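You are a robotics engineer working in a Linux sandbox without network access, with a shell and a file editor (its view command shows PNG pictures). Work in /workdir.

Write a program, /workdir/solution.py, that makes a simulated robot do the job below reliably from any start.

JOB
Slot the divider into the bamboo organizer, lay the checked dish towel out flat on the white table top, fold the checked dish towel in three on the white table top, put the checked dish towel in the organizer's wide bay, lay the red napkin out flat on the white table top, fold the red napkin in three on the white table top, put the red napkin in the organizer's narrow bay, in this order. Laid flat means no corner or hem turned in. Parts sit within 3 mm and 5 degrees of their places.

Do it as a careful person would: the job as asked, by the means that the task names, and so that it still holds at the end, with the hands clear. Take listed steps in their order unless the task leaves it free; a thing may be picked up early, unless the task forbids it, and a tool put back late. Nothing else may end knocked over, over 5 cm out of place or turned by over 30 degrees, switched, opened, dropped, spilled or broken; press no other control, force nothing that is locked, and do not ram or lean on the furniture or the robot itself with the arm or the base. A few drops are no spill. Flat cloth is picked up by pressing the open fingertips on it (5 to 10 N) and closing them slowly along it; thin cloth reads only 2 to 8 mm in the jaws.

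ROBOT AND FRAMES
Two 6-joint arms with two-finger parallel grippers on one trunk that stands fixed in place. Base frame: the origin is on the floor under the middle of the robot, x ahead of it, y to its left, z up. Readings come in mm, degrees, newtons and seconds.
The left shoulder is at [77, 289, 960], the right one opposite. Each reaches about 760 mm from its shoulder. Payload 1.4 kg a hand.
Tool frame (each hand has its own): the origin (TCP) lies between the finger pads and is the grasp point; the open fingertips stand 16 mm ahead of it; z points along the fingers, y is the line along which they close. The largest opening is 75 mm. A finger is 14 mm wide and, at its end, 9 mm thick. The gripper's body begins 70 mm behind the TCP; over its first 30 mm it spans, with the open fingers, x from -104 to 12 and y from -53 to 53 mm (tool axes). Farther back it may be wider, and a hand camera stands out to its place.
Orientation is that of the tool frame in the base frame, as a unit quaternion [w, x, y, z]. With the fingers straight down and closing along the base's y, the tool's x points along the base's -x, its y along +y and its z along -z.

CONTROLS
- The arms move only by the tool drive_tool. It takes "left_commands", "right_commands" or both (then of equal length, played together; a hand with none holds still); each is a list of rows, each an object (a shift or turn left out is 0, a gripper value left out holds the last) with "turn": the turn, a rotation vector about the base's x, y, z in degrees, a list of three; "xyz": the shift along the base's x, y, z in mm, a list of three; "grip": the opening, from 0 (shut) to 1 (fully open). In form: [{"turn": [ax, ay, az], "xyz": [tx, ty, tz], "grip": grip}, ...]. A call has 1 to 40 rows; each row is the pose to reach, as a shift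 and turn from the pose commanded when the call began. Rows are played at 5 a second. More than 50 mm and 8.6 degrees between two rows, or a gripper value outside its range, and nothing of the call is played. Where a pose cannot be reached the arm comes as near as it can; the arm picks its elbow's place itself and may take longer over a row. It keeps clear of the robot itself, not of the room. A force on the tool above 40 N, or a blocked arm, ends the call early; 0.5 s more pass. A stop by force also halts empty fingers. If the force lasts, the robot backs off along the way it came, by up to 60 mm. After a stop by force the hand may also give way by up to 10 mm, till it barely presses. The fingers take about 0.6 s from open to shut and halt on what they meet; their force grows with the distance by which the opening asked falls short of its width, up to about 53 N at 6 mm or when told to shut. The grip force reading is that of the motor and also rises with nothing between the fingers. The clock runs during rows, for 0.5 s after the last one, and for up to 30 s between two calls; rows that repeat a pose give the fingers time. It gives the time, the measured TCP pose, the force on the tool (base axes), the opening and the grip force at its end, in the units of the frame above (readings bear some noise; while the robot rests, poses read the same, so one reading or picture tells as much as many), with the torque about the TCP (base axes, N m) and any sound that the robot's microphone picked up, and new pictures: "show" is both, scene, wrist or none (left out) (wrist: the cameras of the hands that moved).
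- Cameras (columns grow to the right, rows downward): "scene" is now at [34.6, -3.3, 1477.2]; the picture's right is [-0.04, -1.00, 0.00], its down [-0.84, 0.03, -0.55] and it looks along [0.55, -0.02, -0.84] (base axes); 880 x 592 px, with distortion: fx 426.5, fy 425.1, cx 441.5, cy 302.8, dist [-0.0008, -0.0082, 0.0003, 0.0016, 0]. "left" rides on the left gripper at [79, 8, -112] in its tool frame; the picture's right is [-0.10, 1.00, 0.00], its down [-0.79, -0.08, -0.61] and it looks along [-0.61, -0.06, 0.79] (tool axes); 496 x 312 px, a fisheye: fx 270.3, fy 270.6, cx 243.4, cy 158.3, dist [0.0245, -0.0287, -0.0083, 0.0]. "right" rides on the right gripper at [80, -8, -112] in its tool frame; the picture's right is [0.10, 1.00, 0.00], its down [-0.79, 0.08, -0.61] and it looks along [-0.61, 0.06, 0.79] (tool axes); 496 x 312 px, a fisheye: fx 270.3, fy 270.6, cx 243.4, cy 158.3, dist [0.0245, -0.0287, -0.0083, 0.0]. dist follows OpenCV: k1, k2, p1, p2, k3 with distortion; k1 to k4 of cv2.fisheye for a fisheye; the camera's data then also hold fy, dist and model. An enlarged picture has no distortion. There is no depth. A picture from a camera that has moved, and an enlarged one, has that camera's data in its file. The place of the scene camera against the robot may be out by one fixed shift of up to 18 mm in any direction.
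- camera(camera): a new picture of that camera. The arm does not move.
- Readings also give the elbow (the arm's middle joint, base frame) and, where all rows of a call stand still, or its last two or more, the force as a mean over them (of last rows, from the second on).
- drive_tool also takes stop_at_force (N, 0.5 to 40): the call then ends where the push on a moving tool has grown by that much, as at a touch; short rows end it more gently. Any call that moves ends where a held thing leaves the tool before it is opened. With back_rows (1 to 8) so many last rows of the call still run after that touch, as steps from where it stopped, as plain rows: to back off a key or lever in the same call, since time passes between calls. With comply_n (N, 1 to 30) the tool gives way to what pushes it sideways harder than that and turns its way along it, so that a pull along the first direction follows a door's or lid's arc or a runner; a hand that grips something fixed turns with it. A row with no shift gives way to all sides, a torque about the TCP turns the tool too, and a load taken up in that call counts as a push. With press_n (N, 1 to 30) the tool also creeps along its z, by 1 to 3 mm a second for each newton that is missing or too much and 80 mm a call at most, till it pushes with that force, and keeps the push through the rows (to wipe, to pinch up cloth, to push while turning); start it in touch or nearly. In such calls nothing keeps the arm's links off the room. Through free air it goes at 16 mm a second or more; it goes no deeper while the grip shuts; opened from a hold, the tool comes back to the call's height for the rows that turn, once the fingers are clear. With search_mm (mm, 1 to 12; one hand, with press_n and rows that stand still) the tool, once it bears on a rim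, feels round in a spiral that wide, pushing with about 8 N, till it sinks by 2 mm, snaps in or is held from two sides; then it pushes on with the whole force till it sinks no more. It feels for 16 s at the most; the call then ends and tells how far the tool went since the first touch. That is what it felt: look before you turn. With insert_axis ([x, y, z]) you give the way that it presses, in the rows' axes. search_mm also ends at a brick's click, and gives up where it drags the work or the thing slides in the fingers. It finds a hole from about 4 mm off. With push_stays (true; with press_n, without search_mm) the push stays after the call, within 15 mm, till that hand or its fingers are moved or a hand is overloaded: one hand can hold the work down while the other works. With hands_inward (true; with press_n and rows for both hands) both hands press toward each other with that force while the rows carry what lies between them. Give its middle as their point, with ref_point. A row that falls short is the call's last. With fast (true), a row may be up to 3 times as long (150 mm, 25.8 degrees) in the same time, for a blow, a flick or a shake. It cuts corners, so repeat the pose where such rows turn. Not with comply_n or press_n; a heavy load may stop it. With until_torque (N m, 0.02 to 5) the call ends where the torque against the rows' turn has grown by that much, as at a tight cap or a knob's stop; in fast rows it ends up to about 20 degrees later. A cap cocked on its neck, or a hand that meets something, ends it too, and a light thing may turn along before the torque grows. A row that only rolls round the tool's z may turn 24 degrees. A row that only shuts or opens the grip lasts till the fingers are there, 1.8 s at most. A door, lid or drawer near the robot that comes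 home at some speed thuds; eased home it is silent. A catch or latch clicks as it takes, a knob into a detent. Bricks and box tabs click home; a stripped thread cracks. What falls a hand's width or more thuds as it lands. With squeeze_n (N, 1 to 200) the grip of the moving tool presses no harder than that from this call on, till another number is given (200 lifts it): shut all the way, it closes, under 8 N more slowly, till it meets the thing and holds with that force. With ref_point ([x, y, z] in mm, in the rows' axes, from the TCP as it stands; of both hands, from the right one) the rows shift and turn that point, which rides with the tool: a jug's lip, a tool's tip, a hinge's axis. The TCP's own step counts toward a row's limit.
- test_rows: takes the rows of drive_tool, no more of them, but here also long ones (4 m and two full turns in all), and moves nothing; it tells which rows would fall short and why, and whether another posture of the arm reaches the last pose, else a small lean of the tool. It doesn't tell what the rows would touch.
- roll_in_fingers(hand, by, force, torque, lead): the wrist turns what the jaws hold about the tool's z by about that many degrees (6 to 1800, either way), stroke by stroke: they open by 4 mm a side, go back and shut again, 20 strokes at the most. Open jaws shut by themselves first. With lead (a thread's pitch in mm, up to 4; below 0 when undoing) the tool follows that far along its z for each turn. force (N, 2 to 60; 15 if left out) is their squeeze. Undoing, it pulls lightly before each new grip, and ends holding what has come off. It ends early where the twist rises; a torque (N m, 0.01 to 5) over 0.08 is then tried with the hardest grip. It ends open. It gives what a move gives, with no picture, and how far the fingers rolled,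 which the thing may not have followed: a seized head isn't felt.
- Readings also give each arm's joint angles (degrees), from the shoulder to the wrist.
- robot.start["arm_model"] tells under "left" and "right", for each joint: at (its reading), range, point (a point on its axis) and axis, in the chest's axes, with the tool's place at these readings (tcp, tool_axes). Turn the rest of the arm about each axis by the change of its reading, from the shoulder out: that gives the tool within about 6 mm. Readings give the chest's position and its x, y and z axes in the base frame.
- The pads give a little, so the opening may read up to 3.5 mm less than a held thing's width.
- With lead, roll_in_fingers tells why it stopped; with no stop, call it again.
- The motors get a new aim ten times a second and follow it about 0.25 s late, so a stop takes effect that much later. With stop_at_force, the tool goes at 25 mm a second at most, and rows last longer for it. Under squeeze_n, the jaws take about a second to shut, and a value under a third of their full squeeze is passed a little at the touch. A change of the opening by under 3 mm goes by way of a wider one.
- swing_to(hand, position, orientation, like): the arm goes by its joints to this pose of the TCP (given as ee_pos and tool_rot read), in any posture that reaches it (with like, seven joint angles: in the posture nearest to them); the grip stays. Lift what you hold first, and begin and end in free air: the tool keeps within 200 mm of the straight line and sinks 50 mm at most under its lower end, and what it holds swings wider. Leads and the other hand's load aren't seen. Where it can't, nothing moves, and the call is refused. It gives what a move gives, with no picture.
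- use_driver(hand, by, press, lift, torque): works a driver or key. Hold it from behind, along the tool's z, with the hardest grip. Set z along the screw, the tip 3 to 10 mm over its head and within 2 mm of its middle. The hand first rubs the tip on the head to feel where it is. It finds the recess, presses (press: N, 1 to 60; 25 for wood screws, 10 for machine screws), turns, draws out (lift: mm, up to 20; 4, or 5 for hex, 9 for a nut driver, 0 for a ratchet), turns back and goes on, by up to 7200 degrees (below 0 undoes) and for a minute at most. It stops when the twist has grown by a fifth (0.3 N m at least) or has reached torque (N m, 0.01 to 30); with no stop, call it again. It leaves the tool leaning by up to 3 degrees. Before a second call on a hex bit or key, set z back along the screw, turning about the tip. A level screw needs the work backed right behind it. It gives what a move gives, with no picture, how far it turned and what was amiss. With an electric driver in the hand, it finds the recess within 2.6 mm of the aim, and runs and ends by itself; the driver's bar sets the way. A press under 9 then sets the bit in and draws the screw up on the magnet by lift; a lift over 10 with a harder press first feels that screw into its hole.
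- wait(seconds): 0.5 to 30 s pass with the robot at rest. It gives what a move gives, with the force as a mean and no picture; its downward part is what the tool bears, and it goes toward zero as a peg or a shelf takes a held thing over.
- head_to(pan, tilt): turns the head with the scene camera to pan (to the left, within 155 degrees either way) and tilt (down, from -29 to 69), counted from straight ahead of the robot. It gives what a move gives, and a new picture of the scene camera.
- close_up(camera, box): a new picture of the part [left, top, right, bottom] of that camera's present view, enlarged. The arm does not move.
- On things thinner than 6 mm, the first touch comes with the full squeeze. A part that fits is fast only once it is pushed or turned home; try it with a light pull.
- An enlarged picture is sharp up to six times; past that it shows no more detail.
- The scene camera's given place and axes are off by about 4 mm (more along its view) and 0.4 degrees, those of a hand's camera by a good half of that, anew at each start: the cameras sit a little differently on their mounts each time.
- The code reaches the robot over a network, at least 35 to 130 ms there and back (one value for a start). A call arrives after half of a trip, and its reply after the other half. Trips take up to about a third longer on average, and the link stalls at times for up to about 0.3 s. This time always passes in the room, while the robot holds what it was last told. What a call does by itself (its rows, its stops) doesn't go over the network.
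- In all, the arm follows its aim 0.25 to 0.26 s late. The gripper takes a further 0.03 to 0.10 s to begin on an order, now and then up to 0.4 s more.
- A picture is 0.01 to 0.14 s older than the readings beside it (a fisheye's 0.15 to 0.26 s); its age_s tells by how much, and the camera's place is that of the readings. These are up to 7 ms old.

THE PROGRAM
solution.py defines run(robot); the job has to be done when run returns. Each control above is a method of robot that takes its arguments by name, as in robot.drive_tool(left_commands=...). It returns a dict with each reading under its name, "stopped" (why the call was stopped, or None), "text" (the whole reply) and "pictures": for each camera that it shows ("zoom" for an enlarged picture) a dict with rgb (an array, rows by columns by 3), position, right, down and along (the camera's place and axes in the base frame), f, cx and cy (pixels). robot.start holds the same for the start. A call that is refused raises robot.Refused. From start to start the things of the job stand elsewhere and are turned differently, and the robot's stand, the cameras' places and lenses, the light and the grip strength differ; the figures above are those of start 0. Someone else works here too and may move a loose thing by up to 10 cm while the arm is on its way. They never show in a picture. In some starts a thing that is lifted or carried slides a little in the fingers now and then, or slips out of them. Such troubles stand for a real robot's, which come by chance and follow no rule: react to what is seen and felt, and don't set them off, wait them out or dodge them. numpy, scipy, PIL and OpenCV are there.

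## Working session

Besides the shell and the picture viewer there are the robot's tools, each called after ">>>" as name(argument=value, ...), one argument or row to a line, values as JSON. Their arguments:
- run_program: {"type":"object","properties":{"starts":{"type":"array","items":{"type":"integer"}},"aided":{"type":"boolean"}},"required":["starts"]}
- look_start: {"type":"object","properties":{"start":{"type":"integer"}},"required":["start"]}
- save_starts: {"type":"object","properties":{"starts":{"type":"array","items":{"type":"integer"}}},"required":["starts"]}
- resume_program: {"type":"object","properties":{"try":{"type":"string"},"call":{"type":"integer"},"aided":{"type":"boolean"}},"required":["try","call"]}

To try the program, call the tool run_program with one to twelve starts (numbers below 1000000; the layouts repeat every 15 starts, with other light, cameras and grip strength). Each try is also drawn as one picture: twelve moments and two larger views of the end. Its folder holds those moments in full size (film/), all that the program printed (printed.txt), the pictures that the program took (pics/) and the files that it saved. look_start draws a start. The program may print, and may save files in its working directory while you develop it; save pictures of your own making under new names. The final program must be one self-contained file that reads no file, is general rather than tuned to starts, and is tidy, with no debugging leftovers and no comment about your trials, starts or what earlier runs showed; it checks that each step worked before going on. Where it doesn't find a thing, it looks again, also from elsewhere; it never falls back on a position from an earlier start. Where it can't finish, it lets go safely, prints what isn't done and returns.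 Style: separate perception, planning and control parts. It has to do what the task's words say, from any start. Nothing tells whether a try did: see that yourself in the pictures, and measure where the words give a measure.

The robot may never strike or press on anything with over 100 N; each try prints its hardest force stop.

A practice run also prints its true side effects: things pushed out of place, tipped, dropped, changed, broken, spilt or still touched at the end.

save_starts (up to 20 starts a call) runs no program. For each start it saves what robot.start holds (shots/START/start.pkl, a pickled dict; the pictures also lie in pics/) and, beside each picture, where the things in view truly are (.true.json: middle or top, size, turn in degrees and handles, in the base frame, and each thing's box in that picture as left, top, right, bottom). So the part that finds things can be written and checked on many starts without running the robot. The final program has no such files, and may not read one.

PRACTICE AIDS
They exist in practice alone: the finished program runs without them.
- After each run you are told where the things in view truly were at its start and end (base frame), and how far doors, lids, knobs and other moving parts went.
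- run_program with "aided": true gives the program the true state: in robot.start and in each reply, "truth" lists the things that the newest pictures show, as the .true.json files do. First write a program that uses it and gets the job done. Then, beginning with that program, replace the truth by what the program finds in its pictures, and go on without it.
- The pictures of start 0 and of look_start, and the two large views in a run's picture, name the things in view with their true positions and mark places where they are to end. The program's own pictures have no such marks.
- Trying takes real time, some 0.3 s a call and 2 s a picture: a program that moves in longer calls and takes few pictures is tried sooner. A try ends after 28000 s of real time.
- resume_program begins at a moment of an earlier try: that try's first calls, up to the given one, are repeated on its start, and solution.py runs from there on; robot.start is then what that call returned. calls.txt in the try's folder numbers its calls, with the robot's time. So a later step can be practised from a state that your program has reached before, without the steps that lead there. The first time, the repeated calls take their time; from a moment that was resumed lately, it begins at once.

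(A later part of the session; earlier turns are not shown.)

```bash
cd /workdir && cat src/c_plan.py src/d_ctl.py
```

```text
# ---------------------------------------------------------------------------------------------
# Planning
# ---------------------------------------------------------------------------------------------

JOINT_MARGIN = 10.0
SLIDE_INSET, STRETCH = 22.0, 3.0
PLEAT_WIDTH, PLEAT_INSET, PLEAT_FROM_CORNER = 56.0, 13.0, 45.0
SCOOP_WIDTH, SCOOP_INSET = 70.0, 25.0
DIVIDER_PITCH = 28.0


def leant_apart(ways, gap=22.0):
    """The waypoints with each hand leant to its own side just as far as the arms need to pass each other."""
    def leant(poses, lean):
        return {hand: pose.turned([1, 0, 0], -SIDE[hand] * lean) for hand, pose in poses.items()}

    if len(ways) < 2:
        return ways
    steps = [dict(zip(ways, poses)) for poses in zip(*ways.values())]
    leans = [next((lean for lean in range(0, 24, 3) if arm_gap(
        {hand: within_reach(hand, pose) for hand, pose in leant(poses, lean).items()}) > gap), 24) for poses in steps]
    steps = [leant(poses, lean) for poses, lean in zip(steps, ndimage.maximum_filter1d(leans, 3))]
    return {hand: [poses[hand] for poses in steps] for hand in ways}


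def exits(poses):
    """Ways up from these poses and out to the hands' own sides, the plainest first."""
    for rise, aside in product((80.0, 35.0), (0.0, 90.0)):
        ways = {}
        for hand, pose in poses.items():
            top = pose.shifted(UP * rise)
            out = at_height(heading(azimuth(hand, pose.tip) + 90 * SIDE[hand]), 0.3) * aside
            ways[hand] = [top, top.shifted(out)]
        yield leant_apart(ways)


def clearance(pose, opening, obstacles):
    return min([box.distance(hand_points(pose, opening)).min() for box in obstacles], default=99.0)


@dataclass
class Slide:
    """A fingertip presses on the cloth at `start` and takes it along the table to `end`."""
    start: np.ndarray
    end: np.ndarray
    flaw: float = 0.0


def corner_slides(sighting, goal):
    """For each corner of the goal, the slide that takes the cloth's fitting corner there."""
    slides = []
    for (ahead, across), place in zip(Sheet.SIGNS, goal.corners()):
        way = unit(ahead * goal.ahead + across * goal.across)
        tip = sighting.line[np.argmax(sighting.line @ way)]
        choice = [corner for corner in sighting.corners if corner.outward @ way > 0.35] + [Corner(tip, way, (), 5.0, 0)]
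        corner = max(choice, key=lambda c: c.point @ way + 40 * c.outward @ way - 25 * c.flaw)
        slides.append(Slide(sighting.inset(corner.point, -corner.outward, SLIDE_INSET / np.sqrt(2)),
                            place + (STRETCH - SLIDE_INSET) * way, corner.flaw))
    return slides


def slide_way(hand, slide, level, obstacles):
    """The hand's poses along a slide, as far as it can follow it; None where it cannot begin."""
    def fits(pose):
        return (joint_room(hand, pose) >= JOINT_MARGIN and pose.rot[2, 2] < -np.cos(np.radians(37))
                and clearance(pose, 0, obstacles) > 5)

    def pose_at(share, twist):
        place = slide.start + share * (slide.end - slide.start)
        return within_reach(hand, Pose(at_height(place, level), pointing(azimuth(hand, place) + twist, 12)), JOINT_MARGIN)

    shares = np.linspace(0, 1, 11)
    reach, twist = max(((len(list(takewhile(lambda share: fits(pose_at(share, twist)), shares))), twist)
                        for twist in (0, 45, -45, 90, -90)), key=lambda option: option[0])
    return [pose_at(share, twist) for share in shares * shares[reach - 1]] if reach else None


def plan_slides(sighting, goal, level, obstacles):
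    """The ways of one or both hands that spread the cloth most toward the goal; None where none would help."""
    slides = corner_slides(sighting, goal)
    ways = {(hand, i): slide_way(hand, slide, level, obstacles) for hand in SIDE for i, slide in enumerate(slides)}
    ways = {key: way for key, way in ways.items() if way}

    def worth(keys):
        starts, ends = (np.array([ways[key][end].tip for key in keys]) for end in (0, -1))
        opened = norm(ends[0] - ends[-1]) - norm(starts[0] - starts[-1])
        strain = sum(norm(ways[key][0].tip - FOOT[key[0]]) for key in keys) / len(keys) / 50
        return (np.minimum(norm(ends - starts), 120).sum() + 2 * np.clip(opened, -20, 30) - strain
                - 25 * sum(max(slides[i].flaw - 1.5, 0) for _, i in keys))

    pairs = [(a, b) for a, b in combinations(ways, 2) if a[0] != b[0] and norm(slides[a[1]].start - slides[b[1]].start) > 80]
    for keys in sorted([(key,) for key in ways] + pairs, key=worth, reverse=True):
        chosen = leant_apart({key[0]: ways[key] for key in keys}, 30)
        if len(keys) == 1 or all(arm_gap(dict(zip(chosen, poses))) > 25 for poses in zip(*chosen.values())):
            if all(joint_room(hand, pose) > JOINT_MARGIN / 2 for hand in chosen for pose in chosen[hand]):
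                return chosen
    return None


@dataclass
class Pinch:
    """Open fingertips come down about `spot` and close along `inward`; with `scoop`, the inner one stands still."""
    hand: str
    spot: np.ndarray
    inward: np.ndarray
    yaw: float
    pitch: float
    width: float = PLEAT_WIDTH
    scoop: bool = False
    cost: float = 0.0

    def pose(self, height, roll=0.0):
        """The hand over the spot; a positive roll lowers the inner fingertip."""
        return Pose(at_height(self.spot, height), pointing(self.yaw, self.pitch, -roll * np.sign(
            heading(self.yaw + 90) @ self.inward)))


def pinch_options(hand, spot, facing, level, obstacles, slant=30.0, best_pitch=28.0, inward=None, **shape):
    """The ways in which a hand that faces about this bearing can pinch at a spot, the easiest first."""
    options = []
    for skew, pitch in product(np.arange(-slant, slant + 1, 15.0), np.arange(2.0, 38.5, 6.0)):
        closing = heading(facing + skew + 90)
        closing *= 1 if inward is None else np.sign(closing @ inward)
        pinch = Pinch(hand, np.asarray(spot, float), closing, facing + skew, pitch, **shape)
        pose = pinch.pose(level)
        if min(joint_room(hand, pose), joint_room(hand, pinch.pose(level + 25))) < JOINT_MARGIN or stand_room(pose) < 6:
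            continue
        room = clearance(pose, pinch.width, obstacles)
        if room > 3:
            pinch.cost = (skew / 25) ** 2 + ((pitch - best_pitch) / 25) ** 2 + max(12 - room, 0) / 12
            options.append(pinch)
    return sorted(options, key=lambda pinch: pinch.cost)


def best_pair(options, level):
    """One pinch for each hand, such that the arms keep well apart; gives the cost and the pinches."""
    balls = {hand: [arm_balls(hand, pinch.pose(level + 10)) for pinch in options[hand]] for hand in SIDE}
    best = np.inf, None
    for (left, left_balls), (right, right_balls) in product(*(zip(options[hand], balls[hand]) for hand in SIDE)):
        if left.cost + right.cost < best[0]:
            gap = gap_between(left_balls, right_balls)
            cost = left.cost + right.cost + (max(45 - gap, 0) / 18) ** 2
            if gap > 18 and cost < best[0]:
                best = cost, {"left": left, "right": right}
    return best


def plan_hem_hold(sighting, level, obstacles):
    """Two pinches on the soundest hem, beside its corners; None where the hands can take no hem."""
    best = np.inf, None
    corners = sorted(sighting.corners, key=lambda corner: corner.flaw)[:6]
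    for left, right in permutations(corners, 2):
        chord, cloth = left.point - right.point, sighting.cloth
        facing = wrap(bearing(chord) - 90)
        offsets = (sighting.line - right.point) @ heading(facing)
        bulge = min(offsets.max(), -offsets.min())
        cost = (left.flaw + right.flaw + bulge / 20 + abs(norm(chord) - cloth.length) / 40 + abs(facing) / 90
                + (offsets.mean() > 0))
        if cost > best[0] or norm(chord) < 190 or abs(facing) > 125:
            continue
        options = {}
        for hand, corner in (("left", left), ("right", right)):
            along, side = sorted(corner.edges, key=lambda edge: SIDE[hand] * edge @ chord)
            spot = sighting.inset(corner.point + PLEAT_FROM_CORNER * along, side, PLEAT_INSET)
            options[hand] = pinch_options(hand, spot, bearing(along) + 90 * SIDE[hand], level, obstacles, 15, inward=along)
        strain, pinches = best_pair(options, level)
        if cost + strain / 3 < best[0]:
            best = cost + strain / 3, pinches
    return best[1]


def plan_crease_hold(sighting, level, obstacles):
    """Pinches at both ends of the crease a third of the way in from the cloth's left hem."""
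    sheet, pairs = sighting.sheet, []
    for near in SIDE:
        options = {}
        for hand in SIDE:
            end = -1 if hand == near else 1
            spot = sighting.inset(sheet.point(end * sheet.depth / 2, sheet.span / 6), -end * sheet.ahead, PLEAT_INSET)
            options[hand] = pinch_options(hand, spot, sheet.yaw, level, obstacles)
        pairs.append(best_pair(options, level))
    return min(pairs, key=lambda pair: pair[0])[1]


def fold_arc(panel):
    """Places (to the left, up) through which the held crease goes over onto the right hem, laying three layers."""
    pivot, radius = 47.0 - panel, panel - 20.0
    arc = [(pivot + share * radius * np.cos(np.radians(angle)), share * radius * np.sin(np.radians(angle)))
           for angle, share in ((42, 1.05), (73, 0.97), (101, 0.9), (139, 0.86))]
    landing = 65.0 - 2 * panel
    return [(10.0, 15.0), (30.0, 25.0)] + arc + [(landing + 10, 24.0), (landing, 15.0)]


@dataclass
class DividerGrasp:
    """The open hand at the divider's top edge, the shut hand, and the divider as it then stands."""
    open_pose: Pose
    shut_pose: Pose
    divider: Box


def plan_divider_grasp(divider):
    """Grip the top edge; where the arm must lean across the divider to reach it, the divider tips toward the hand."""
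    best = np.inf, None
    for yaw, offset in product((divider.yaw, divider.yaw + 180), (0.0, 25.0, 50.0)):
        along = at_height(heading(yaw), 0)
        away = np.cross(along, UP) * np.sign(np.cross(along, UP) @ (divider.centre - FOOT["right"]))
        axis, rot = np.cross(away, UP), pointing(yaw, DIVIDER_PITCH)
        top = divider.centre + UP * DIVIDER_SIZE[2] / 2 - along * offset
        hinge = top - away * REST_SIZE[1] / 2 - UP * (DIVIDER_SIZE[2] + REST_FLOOR)
        turns = [turn(axis, lean) for lean in range(0, 58, 2)]
        opened = next((pose for lean in turns if joint_room(
            "right", pose := Pose(top - lean @ UP * 15, lean @ rot)) > 7), None)
        for count, lean in enumerate(turns if opened else []):
            shut = Pose(hinge + lean @ (top - UP * 22 - hinge), lean @ rot)
            if joint_room("right", shut) > 7 and 2 * count + abs(offset - 15) / 7 < best[0]:
                tipped = Box(hinge + lean @ (divider.centre - hinge), lean @ turn(UP, yaw), DIVIDER_SIZE)
                best = 2 * count + abs(offset - 15) / 7, DividerGrasp(opened, shut, tipped)
    return best[1]


def entering(seat, gap, height, tilt):
    """The divider with its far end raised by `tilt` and its near foot `gap` ahead of and `height` over its seat."""
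    foot = DIVIDER_SIZE * [-0.5, 0, -0.5]
    return seat.moved(foot + [gap, 0, height], -tilt).moved(-foot)


class Carried:
    """A box in a hand."""

    def __init__(self, pose, box):
        self.offset, self.rot, self.size = (box.centre - pose.tip) @ pose.rot, pose.rot.T @ box.rot, box.size

    def box(self, pose):
        return Box(pose.tip + pose.rot @ self.offset, pose.rot @ self.rot, self.size)

    def pose(self, box):
        rot = box.rot @ self.rot.T
        return Pose(box.centre - rot @ self.offset, rot)


# ---------------------------------------------------------------------------------------------
# Control
# ---------------------------------------------------------------------------------------------

FAST, CARRY, SLOW = 210.0, 120.0, 40.0
ROWS_PER_SECOND, ROWS_PER_CALL, ROW_TURN = 5.0, 40, 7.5
PARKED = {hand: Pose(np.array([250.0, 400.0 * side, 1005.0]), pointing(25 * side, 5)) for hand, side in SIDE.items()}


class Arms:
    """Both arms, moved in true poses and kept clear of each other."""

    def __init__(self, robot):
        self.robot = robot
        self.state = dict(robot.start)
        self.settled = True
        self.errors = {hand: ArmErrors(hand) for hand in SIDE}

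    def call(self, control, **arguments):
        try:
            reply = getattr(self.robot, control)(**arguments)
        except self.robot.Refused as refusal:
            raise Setback(f"{control} was refused: {refusal}") from refusal
        self.state.update(reply)
        self.settled = control == "wait" or (self.settled and control != "drive_tool")
        return reply

    def reading(self, hand):
        w, x, y, z = self.state[hand + "_tool_rot"]
        rot = Rotation.from_quat([x, y, z, w]).as_matrix()
        return Pose(np.array(self.state[hand + "_ee_pos"]) + FINGER_REACH * rot[:, 2], rot)

    def pose(self, hand):
        return self.errors[hand].correct(self.reading(hand))

    def force(self, hand):
        return np.array(self.state[hand + "_wrist_force"], float)

    def opening(self, hand):
        return self.state[hand + "_opening"]

    def hand_picture(self, hand):
        """A picture from the hand's camera, taken once the hand is at rest."""
        if not self.settled:
            self.call("wait", seconds=0.8)
        data = self.call("camera", camera=hand)["pictures"][hand]
        return Picture(data).remount(self.reading(hand), self.pose(hand))

    def aim(self, hand, pose):
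        """The reading at which the hand truly stands at the pose, leant if reaching needs it."""
        return within_reach(hand, self.errors[hand].correct(pose, -1), 4.0)

    def play(self, rows, grips=None, **options):
        """Drive through read poses, one a row; gives why it stopped early, or None.

        `grips` gives a hand one opening (mm), or one for each row.
        """
        count, first, origins = len(next(iter(rows.values()))), 0, None
        while first < count:
            origins, last, commands = origins or {hand: self.reading(hand) for hand in rows}, first + ROWS_PER_CALL, {}
            for hand, poses in rows.items():
                lines = [{"xyz": (pose.tcp - origins[hand].tcp).tolist(),
                          "turn": turn_between(origins[hand].rot, pose.rot).tolist()} for pose in poses[first:last]]
                if grips and hand in grips:
                    for line, width in zip(lines, np.broadcast_to(grips[hand], count)[first:]):
                        line["grip"] = float(width / FULL_OPENING)
                commands[hand + "_commands"] = lines
            reply = self.call("drive_tool", **commands, **options)
            if reply["stopped"]:
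                return reply["stopped"]
            short = re.search(r"as far as the arm can: row (\d+)", reply["text"])
            first = first + int(short.group(1)) if short else min(last, count)
            origins = None if short else {hand: poses[first - 1] for hand, poses in rows.items()}
        return None

    def route(self, ways, speed):
        """Rows through the waypoints, at these speeds (mm/s) for the legs, eased in and out."""
        here = {hand: self.pose(hand) for hand in ways}
        track, clock = [{hand: self.reading(hand) for hand in ways}], [0.0]
        legs = len(next(iter(ways.values())))
        for leg, leg_speed in enumerate(np.broadcast_to(speed, legs)):
            goal = {hand: ways[hand][leg] for hand in ways}
            parts = 1 + int(max(max(norm(goal[h].tip - here[h].tip) / 25, norm(turn_between(here[h].rot, goal[h].rot)) / 8)
                                for h in ways))
            for part in range(1, parts + 1):
                last, step = track[-1], {h: self.aim(h, here[h].toward(goal[h], part / parts)) for h in ways}
                clock.append(clock[-1] + 1e-3 + max(
                    max(norm(step[h].tcp - last[h].tcp) * ROWS_PER_SECOND / leg_speed,
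                        norm(turn_between(last[h].rot, step[h].rot)) / ROW_TURN) for h in ways))
                track.append(step)
            here = goal
        count, paces = 0, np.zeros(0)
        while paces.sum() < clock[-1]:
            count += 1
            paces = np.minimum(1.0, 0.45 * np.minimum(np.arange(count) + 1, count - np.arange(count)))
        marks = np.interp(np.cumsum(paces) * clock[-1] / paces.sum(), clock, np.arange(len(clock)))
        firsts = np.minimum(marks.astype(int), len(track) - 2)
        return {h: [track[i][h].toward(track[i + 1][h], mark - i) for i, mark in zip(firsts, marks)] for h in ways}

    def keeps_apart(self, rows):
        standing = {hand: self.pose(hand) for hand in SIDE}
        least = min(3.0, arm_gap(standing) - 5)
        return all(arm_gap({**standing, **{h: self.errors[h].correct(pose) for h, pose in zip(rows, poses)}}) > least
                   for poses in zip(*rows.values()))

    def move(self, ways, speed=FAST, grips=None, hold=0, **options):
        """Move hands through lists of true poses; a Setback if they would meet or do not arrive."""
        rows = {hand: poses + poses[-1:] * hold for hand, poses in self.route(ways, speed).items()}
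        if not self.keeps_apart(rows):
            raise Setback("the arms would come too near each other")
        stopped = self.play(rows, grips, **options)
        if stopped and "left the tool" in stopped:
            raise Setback("the held thing slipped out")
        if stopped:
            raise Setback(stopped)
        if max(norm(self.reading(hand).tip - rows[hand][-1].tip) for hand in rows) > 50:
            raise Setback("a hand did not arrive")

    def shift(self, shifts, speed=SLOW, **options):
        self.move({hand: [self.pose(hand).shifted(shift)] for hand, shift in shifts.items()}, speed, **options)

    def stand(self, hands, rows, grips=None, **options):
        return self.play({hand: [self.reading(hand)] * rows for hand in hands}, grips, **options)

    def first_clear(self, choice, speed, **options):
        """Move along the first of these sets of ways on which the arms keep apart."""
        for ways in choice:
            if self.keeps_apart(self.route(ways, speed)):
                return self.move(ways, speed, **options)
        raise Setback("the arms find no way past each other")

    def approach(self, goals, grips):
        """Come down on these poses from above."""
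        choice = ({hand: ways[hand][::-1] + [goals[hand]] for hand in goals} for ways in exits(goals))
        self.first_clear(choice, [FAST, CARRY, CARRY], grips=grips, hold=1)

    def park(self):
        """Rise and draw back out of the scene camera's view."""
        poses = {hand: self.pose(hand) for hand in SIDE if norm(self.pose(hand).tip - PARKED[hand].tip) > 30}
        if not poses:
            return
        direct = [{hand: [pose, pose] for hand, pose in poses.items()}] * all(
            pose.tip[2] > PARKED[hand].tip[2] - 100 for hand, pose in poses.items())
        choice = ({hand: ways[hand] + [PARKED[hand]] for hand in poses} for ways in direct + list(exits(poses)))
        self.first_clear(choice, [CARRY, FAST, FAST])

    def touch_down(self, hands, press):
        """Let the fingertips sink till they bear on what is below them with about `press` newtons."""
        for _ in range(5):
            before = {hand: self.reading(hand).tip[2] for hand in hands}
            self.press({hand: [self.reading(hand)] * 4 for hand in hands}, press)
            if all(before[h] - self.reading(h).tip[2] < 2 or self.force(h)[2] > max(0.8 * press, 5) for h in hands):
                return
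        raise Setback("the fingers meet nothing below them")

    def press(self, rows, press, grips=None):
        """Play rows while the fingertips keep pressing down."""
        stopped = self.play(rows, grips, press_n=press, insert_axis=[0, 0, -1])
        if stopped and "left the tool" not in stopped:
            raise Setback(stopped)

    def slide(self, ways, press=3.5, speed=80.0):
        """Set the shut fingertips down at the ways' beginnings and draw them along, pressing lightly."""
        self.approach({hand: way[0].shifted(UP * 20) for hand, way in ways.items()}, {hand: 0 for hand in ways})
        self.move({hand: [way[0].shifted(UP * 6)] for hand, way in ways.items()}, SLOW)
        self.touch_down(ways, press)
        offsets = {hand: self.pose(hand).tip - way[0].tip for hand, way in ways.items()}
        rows = self.route({hand: [pose.shifted(offsets[hand]) for pose in way[1:]] for hand, way in ways.items()}, speed)
        self.press({hand: poses + poses[-1:] for hand, poses in rows.items()}, press)
        self.shift({hand: UP * 18 for hand in ways}, 60)

    def work_fingers(self, pinches, shares, press):
        """Open or shut the pressing fingers through these shares of their pinch's width."""
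        rows = {}
        for hand, pinch in pinches.items():
            widths = pinch.width * np.asarray(shares)
            travel = pinch.scoop * (self.opening(hand) - widths) / 2 + 0.3 * np.arange(len(widths))
            rows[hand] = [self.reading(hand).shifted(at_height(pinch.inward * step, 0)) for step in travel]
        self.press(rows, press, {hand: pinch.width * np.asarray(shares) for hand, pinch in pinches.items()})

    def gather(self, pinches, press):
        """Press the open fingertips on the cloth, shut them slowly along it and lift a little."""
        self.touch_down(pinches, press)
        self.work_fingers(pinches, (0.8, 0.6, 0.4, 0.2, 0, 0), press)
        self.play(self.route({hand: [self.pose(hand).shifted(UP * 12)] for hand in pinches}, 30))

    def smooth_out(self, pinches, press=6.0):
        """Let go by undoing the pinch, which presses the gathered cloth flat again."""
        self.touch_down(pinches, press)
        self.work_fingers(pinches, (0.2, 0.4, 0.6, 0.8, 1, 1, 1), press)
        self.shift({hand: UP * 25 for hand in pinches}, 60)
```

```bash
cd /workdir && cat src/e_job.py dev/dbg.py dev/mk.sh dev/sh.py dev/pl.py dev/x12.py
```

```text
class Station:
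    """The robot at its table: looks, and keeps what it has found."""
    GAZE = (0.0, 56.0)

    def __init__(self, robot):
        self.arms = Arms(robot)
        self.level = 740.0
        self.organizer = None
        self.scene = None

    def overview(self):
        self.scene = Picture(self.arms.call("camera", camera="scene")["pictures"]["scene"])
        return self.scene

    def close_up(self, points, margin=10):
        pixels = self.scene.project(np.array(points, float))
        size = self.scene.rgb.shape[1::-1]
        box = np.r_[np.maximum(pixels.min(0) - margin, 0), np.minimum(pixels.max(0) + margin, size)]
        return Picture(self.arms.call("close_up", camera="scene", box=[int(v) for v in box])["pictures"]["zoom"])

    def whole_view(self):
        return TopView(self.overview(), (200, -650), (950, 600), self.level, 3.0)

    def find_organizer(self):
        view = self.whole_view()
        patches = [least_rectangle(line) for line in view.outlines(view.morph(view.wood, cv2.MORPH_OPEN, 45), 40000)]
        patches = [patch for patch in patches if norm(patch[1] - ORGANIZER_SIZE[:2] - 20) < 70]
        if not patches:
            raise Setback("the organizer is not in view")
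        centre, _, yaw = patches[0]
        centre = centre - 0.03 * (centre - self.scene.origin[:2])
        picture = self.close_up(Box.standing(centre, self.level, yaw, ORGANIZER_SIZE + 20).corners())
        fits = [fit_boxes(picture, lambda v: [Box.standing(v[:2], v[3], v[2], ORGANIZER_SIZE)],
                          [*centre, wrap(yaw + quarter, 180), self.level], [20, 20, 5, 15], 30) for quarter in (0, 90)]
        values, agreeing = max(fits, key=lambda fit: fit[1])
        if agreeing < 600:
            raise Setback("the organizer's outline is not clear")
        self.organizer = Box.standing(values[:2], values[3], values[2], ORGANIZER_SIZE)
        self.level = values[3]

    def free_spot(self, wish):
        """The bare place on the table nearest to `wish`."""
        view = self.whole_view()
        bare = view.seen & (np.abs(view.warm) < 0.2) & (view.light > -0.7)
        places = view.points[view.morph(view.morph(bare, cv2.MORPH_CLOSE, 3), cv2.MORPH_ERODE, 36)][:, :2]
        if not len(places):
            raise Setback("there is no bare place on the table")
        return places[np.argmin(norm(places - wish))]

    def calibrate(self, hand):
        """Learn the arm's errors from its camera's views of the organizer and a touch on the table."""
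        arms, centre, views = self.arms, self.organizer.centre, []
        spot = self.free_spot([360, 130 * SIDE[hand] + 50])
        if norm(centre - FOOT[hand]) < 600:
            stands = [(-155, 0, 250, 0, 8), (-35, 0, 160, 0, 0), (-90, 110, 170, -25, 0), (-10, 220, 130, -75, 0)]
        else:
            stands = [(-130, 340, 170, -60, 20), (0, 320, 130, -85, 20), (-5, 220, 130, -70, 30), (-90, 200, 190, -55, 35)]
        for x, y, height, yaw, pitch in stands:
            tip = at_height(centre[:2] + [x, y], self.level + height)
            arms.move({hand: [Pose(tip, pointing(yaw, pitch))]}, grips={hand: 0}, hold=1)
            views.append((arms.reading(hand), arms.hand_picture(hand)))
        fit_arm_errors(arms.errors[hand], views, [], self.organizer)
        down = Pose(at_height(spot, self.level), pointing(azimuth(hand, spot)))
        arms.move({hand: [down.shifted(UP * 130), down.shifted(UP * 22)]}, [FAST, CARRY])
        arms.touch_down([hand], 7)
        fit_arm_errors(arms.errors[hand], views, [arms.reading(hand)], self.organizer)
        arms.shift({hand: UP * 15})
        arms.park([hand], self.level + 130)

    def find_cloth(self, cloth):
        view = self.whole_view()
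        lines = view.outlines(view.cloth_mask(cloth), 2500)
        if not lines:
            raise Setback(f"the {cloth.name} is not in view")
        low, high = lines[0].min(0) - 30, lines[0].max(0) + 30
        picture = self.close_up([[x, y, self.level] for x in (low[0], high[0]) for y in (low[1], high[1])], 0)
        view = TopView(picture, low, high, self.level + 1)
        lines = view.outlines(view.cloth_mask(cloth), 2500)
        if not lines:
            raise Setback(f"the {cloth.name} is not clear in the picture")
        self.picture = picture
        return Sighting(cloth, view, lines[0])


# ---- dev hooks
import os,re,time,pickle,traceback
from PIL import Image
np.set_printoptions(precision=1,suppress=True,linewidth=220)
START=int(re.search(r'start(\d+)',os.getcwd()).group(1)) if re.search(r'start(\d+)',os.getcwd()) else 0
D=dict(n=0,t=0,t0=time.time(),k=0,truth={})
def log(*a):
    with open('log.txt','a') as f: print(f"[{D['n']} t={D['t']:.0f}]",*[round(float(x),2) if isinstance(x,(float,np.floating)) else x for x in a],file=f)
_call=Arms.call
def call(self,control,**a):
    r=_call(self,control,**a); D['n']+=1; D['t']=self.state['time']; D['arms']=self
    for t in r.get('truth',[]) or []: D['truth'][t['name']]=t
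    if control=='drive_tool':
        for l in r['text'].split('\n'):
            if not any(k in l for k in ('time:','_ee_pos','_tool_rot','wrist_force','ft_torque','_opening','finger_force','joint angles','_elbow','chest','head pan','mean force','joints allow','stops so far','truth','picture','as was asked')): log('   !',l[:170])
    return r
Arms.call=call
def truth(name):
    for k,t in D['truth'].items():
        if name in k: return t
def save(tag,im):
    D['k']+=1; Image.fromarray(np.ascontiguousarray(im)).save(f"d{D['k']:03d}_{D['n']}_{tag}.jpg",quality=88)
def top_rgb(pic,v):
    px=pic.project(v.points).astype(np.float32); return cv2.remap(pic.rgb,px[...,0],px[...,1],cv2.INTER_LINEAR).astype(np.uint8)[::-1,::-1].copy()
def draw(pic,s,marks=()):
    v=s.view; im=top_rgb(pic,v); H,W=im.shape[:2]; P=lambda p:(int(round(W-1-(p[1]-v.low[1]))),int(round(H-1-(p[0]-v.low[0]))))
    for p in s.line[::4]: cv2.circle(im,P(p),0,(0,255,0),-1)
    for c in s.corners:
        cv2.circle(im,P(c.point),3,(255,0,255),1); cv2.putText(im,f'{c.flaw:.1f}',P(c.point+c.outward*14+[0,10]),0,0.4,(255,0,0),1)
    return im
_find=Station.find_cloth
def find_cloth(self,cloth):
    s=_find(self,cloth); save('look',draw(self.picture,s)); t=truth(cloth.name)
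    log('look',cloth.name[:3],'cover',s.cover,'c',s.centre,'sides',s.sides,'yaw',s.yaw,'| true',*([np.array(t['corners']).astype(int).tolist(),t['top_z']] if t else [])); return s
Station.find_cloth=find_cloth
def snap(arms,hand,tag):
    save(tag+hand[0],arms.call('camera',camera=hand)['pictures'][hand]['rgb'][20:230,90:400])
def guarded(f):
    def run(robot):
        try: f(robot)
        except Exception: log(traceback.format_exc()[-900:]); print('EXC')
        log('end real',time.time()-D['t0'])
    return run
def variant():
    import fcntl
    with open('/workdir/dev/queue.txt','r+') as f:
        fcntl.flock(f,fcntl.LOCK_EX); L=f.read().strip().split('\n'); f.seek(0); f.truncate(); f.write('\n'.join(L[1:]))
    log(L[0]); return eval('dict('+L[0]+')')
#!/bin/bash
# solution.py = src parts + the given dev files
cd /workdir; cat src/[a-z]_*.py > solution.py; for f in "$@"; do cat dev/$f >> solution.py; done; python3 -m py_compile solution.py && date
import sys,glob,os,re
from PIL import Image, ImageDraw
# sh.py run regex cols cellw cellh [starts]  -> one row group per start
run,rx,cols,w,h=sys.argv[1],sys.argv[2],*map(int,sys.argv[3:6]); starts=sys.argv[6:]
dirs=[f'/workdir/runs/{run}_start{s}' for s in starts] or sorted(glob.glob(f'/workdir/runs/{run}_start*'),key=lambda d:int(d.split('start')[1]))
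cells=[]
for d in dirs:
    fs=[f for f in sorted(glob.glob(d+'/d*.jpg')) if re.search(rx,os.path.basename(f))]
    a,b=(os.environ.get('R','0:999').split(':')); fs=fs[int(a):int(b) if b else None]
    cells+=fs+([None]*(-len(fs)%cols) if not os.environ.get('PACK') else [])
S=Image.new('RGB',(cols*w,h*((len(cells)+cols-1)//cols))); D=ImageDraw.Draw(S)
for k,f in enumerate(cells):
    if not f: continue
    im=Image.open(f); s=min(w/im.width,h/im.height); S.paste(im.resize((int(im.width*s),int(im.height*s)),Image.LANCZOS),(k%cols*w,k//cols*h))
    t=f.split('start')[1].split('/')[0]+' '+os.path.basename(f)[5:-4]; D.rectangle([k%cols*w,k//cols*h,k%cols*w+6*len(t),k//cols*h+11],fill=0); D.text((k%cols*w+1,k//cols*h),t,fill=(0,255,0))
S.save('/workdir/dev/s.png'); print(S.size)
import sys,glob,json; sys.path.insert(0,'/tmp')
from m import *
from PIL import Image
np.set_printoptions(precision=1,suppress=True,linewidth=200)
def load(f):
    d=json.load(open(f[:-4]+'.json')); d['rgb']=np.array(Image.open(f).convert('RGB')); return d
def divider_in_rest(values, level):
    x, y, yaw, slid = values
    return [Box.standing([x, y], level + REST_FLOOR, yaw, DIVIDER_SIZE),
            Box.standing([x, y] + heading(yaw) * slid, level, yaw, REST_SIZE)]
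def find_divider(S):
    view = S.whole_view()
    rays = unit(view.points.reshape(-1, 3) - S.scene.origin)
    apart = S.organizer.outside(S.scene.origin, rays).reshape(view.wood.shape) > 0.006
    patches = [least_rectangle(l) for l in view.outlines(view.morph(view.wood & apart, cv2.MORPH_OPEN, 6), 4000)]
    log(patches)
    patches = [p for p in patches if 200 < p[1][0] < 360 and 25 < p[1][1] < 110 and abs(p[0][1]) < 500 and p[0][0]>300]
    centre, _, yaw = patches[0]
    guess = [*(centre - 0.03 * (centre - S.scene.origin[:2])), yaw, 0]
    pic = S.close_up(divider_in_rest(guess, S.level)[0].corners(), 20)
    v, ag = fit_boxes(pic, lambda v: divider_in_rest(v, S.level), guess, [20, 20, 5, 20], 25)
    boxes = divider_in_rest(v, S.level); over(pic,boxes,'div'); log('div', v-[*S.off,0,0], ag, truth('divider')['centre'],truth('divider')['yaw'])
    return boxes
def over(pic,boxes,tag):
    im=pic.rgb.astype(np.uint8).copy()
    for b in boxes:
        c=b.corners()
        for i,j in Box.EDGES:
            for p in pic.project(np.linspace(c[i],c[j],2+int(norm(c[i]-c[j])/6))): cv2.circle(im,(int(round(p[0])),int(round(p[1]))),0,(0,255,0),-1)
    save(tag,im)
def plan_grasp(div,level):
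    best=np.inf,None
    for yaw in (div.yaw,div.yaw+180):
        along=at_height(heading(yaw),0); away=np.cross(along,UP); sg=np.sign(away@(div.centre-FOOT['right'])); away*=sg
        for s,th in product((0,25,50),(0,10,20,28)):
            top=div.centre+UP*26-along*s; edge=at_height(top-away*22,level); rot=pointing(yaw,th); ax=along*-sg
            def at(lean,depth): return Pose(top+turn(ax,lean)@-UP*depth,turn(ax,lean)@rot)
            lean=next((l for l in range(0,60,2) if joint_room('right',at(l,15))>5),None)
            if lean is None: continue
            def tipped(t): return Pose(edge+turn(ax,t)@(top-UP*22-edge),turn(ax,t)@rot)
            tip=next((t for t in range(0,60,2) if joint_room('right',tipped(t))>5),60)
            cost=tip+s/7+th/8
            if cost<best[0]: best=cost,(at(lean,15),tipped(tip),turn(ax,tip)@UP,lean,tip,s,th,turn(ax,tip)@turn(UP,yaw),edge+turn(ax,tip)@(div.centre-edge))
    return best[1]
def tlog(S,tag):
    S.overview(); log(tag,*[(t['centre'],t['yaw'],t['tilt']) for t in (truth('divider'),truth('slotted'),truth('bamboo org')) if t])
def pick_divider(S):
    A=S.arms; h='right'; boxes=find_divider(S); start,held,up,lean,tip,s,th,drot,dc=plan_grasp(boxes[0],S.level); log('plan',lean,tip,s,th)
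    hover=start.shifted(-start.rot[:,2]*25+UP*25); A.move({h:[hover.shifted(UP*70-start.rot[:,2]*40),hover]},[FAST,CARRY],grips={h:48},hold=2)
    pic=A.hand_picture(h); mv=lambda v:[Box(b.centre+v,b.rot,b.size) for b in boxes]
    v,ag=fit_boxes(pic,mv,[0,0,0],[6,6,4],14); over(pic,mv(v),'hand'); log('hand fit',v,ag); A.errors[h].trim-=v
    A.move({h:[start]},SLOW,hold=2); log('err',A.pose(h).tip-start.tip); A.move({h:[start]},SLOW,hold=1)
    n=6; A.play({h:[A.aim(h,start.toward(held,k/n)) for k in range(1,n+1)]+[A.aim(h,held)]*2},{h:[36,28,21,15,10,5,0,0]}); tlog(S,'closed'); log(A.opening(h))
    rel=(held.rot.T@(dc-held.tip),held.rot.T@drot)
    A.move({h:[held.shifted(up*26),held.shifted(up*40+UP*70)]},[25,CARRY]); tlog(S,'lifted'); log(A.opening(h)); A.errors[h].trim[:]=0
    return rel
def held_box(A,rel): p=A.pose('right'); return Box(p.tip+p.rot@rel[0],p.rot@rel[1],DIVIDER_SIZE)
def hand_for(rel,centre,rot): r=rot@rel[1].T; return Pose(centre-r@rel[0],r)
def measure(S,rel,tag):
    A=S.arms; A.call('wait',seconds=0.5); b=held_box(A,rel); S.overview(); pic=S.close_up(b.corners(),15)
    mk=lambda v:[Box(b.centre+b.rot@v[:3],b.rot@Rotation.from_rotvec(v[3:],degrees=True).as_matrix(),b.size)]
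    v,ag=fit_boxes(pic,mk,np.zeros(6),[8,2,3,1.5,4,1.5],20); m=mk(v)[0]; over(pic,[m],tag); t=truth('divider')
    log(tag,v,ag,'meas',m.centre-[*S.off,S.level-740],m.yaw,np.degrees(m.rot[2,0]),'true',t['centre'],t['yaw'],t['tilt'],t['foot_top_z'])
    p=A.pose('right'); return p.rot.T@(m.centre-p.tip),p.rot.T@m.rot
def setup1(robot):
    S=Station(robot); A=S.arms
    A.park(SIDE,0,grips={h:0 for h in SIDE}); A.call('head_to',pan=0,tilt=56); S.find_organizer(); S.calibrate('right')
    S.off=S.organizer.centre[:2]-[485,-322]; keep(S); return S
@guarded
def run(robot):
    S=setup1(robot); A=S.arms; h='right'; O=S.organizer; rel=pick_divider(S)
    side=hand_for(rel,O.point([0,215,70]),O.rot); A.move({h:[side.shifted(UP*50),side]},CARRY,hold=2); rel=measure(S,rel,'side')
    for z in (70,58):
        goal=hand_for(rel,O.point([0,-23,z]),O.rot); A.move({h:[goal]},CARRY,hold=2); A.move({h:[goal]},SLOW,hold=2)
    A.call('wait',seconds=0.5); b=held_box(A,rel); S.overview(); t=truth('divider'); log('over meas',b.centre-[*S.off,S.level-740],b.yaw,np.degrees(b.rot[2,0]),'true',t['centre'],t['yaw'],t['tilt'],t['foot_top_z'])
    pic=S.close_up(b.corners(),25); over(pic,[],'over')
    for e in (-1,1): over(S.close_up([b.point([e*149+a,c,-26]) for a in (-35,35) for c in (-35,35)],0),[b],'end')
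    keep(S); pickle.dump(rel,open('rel.pkl','wb'))
```

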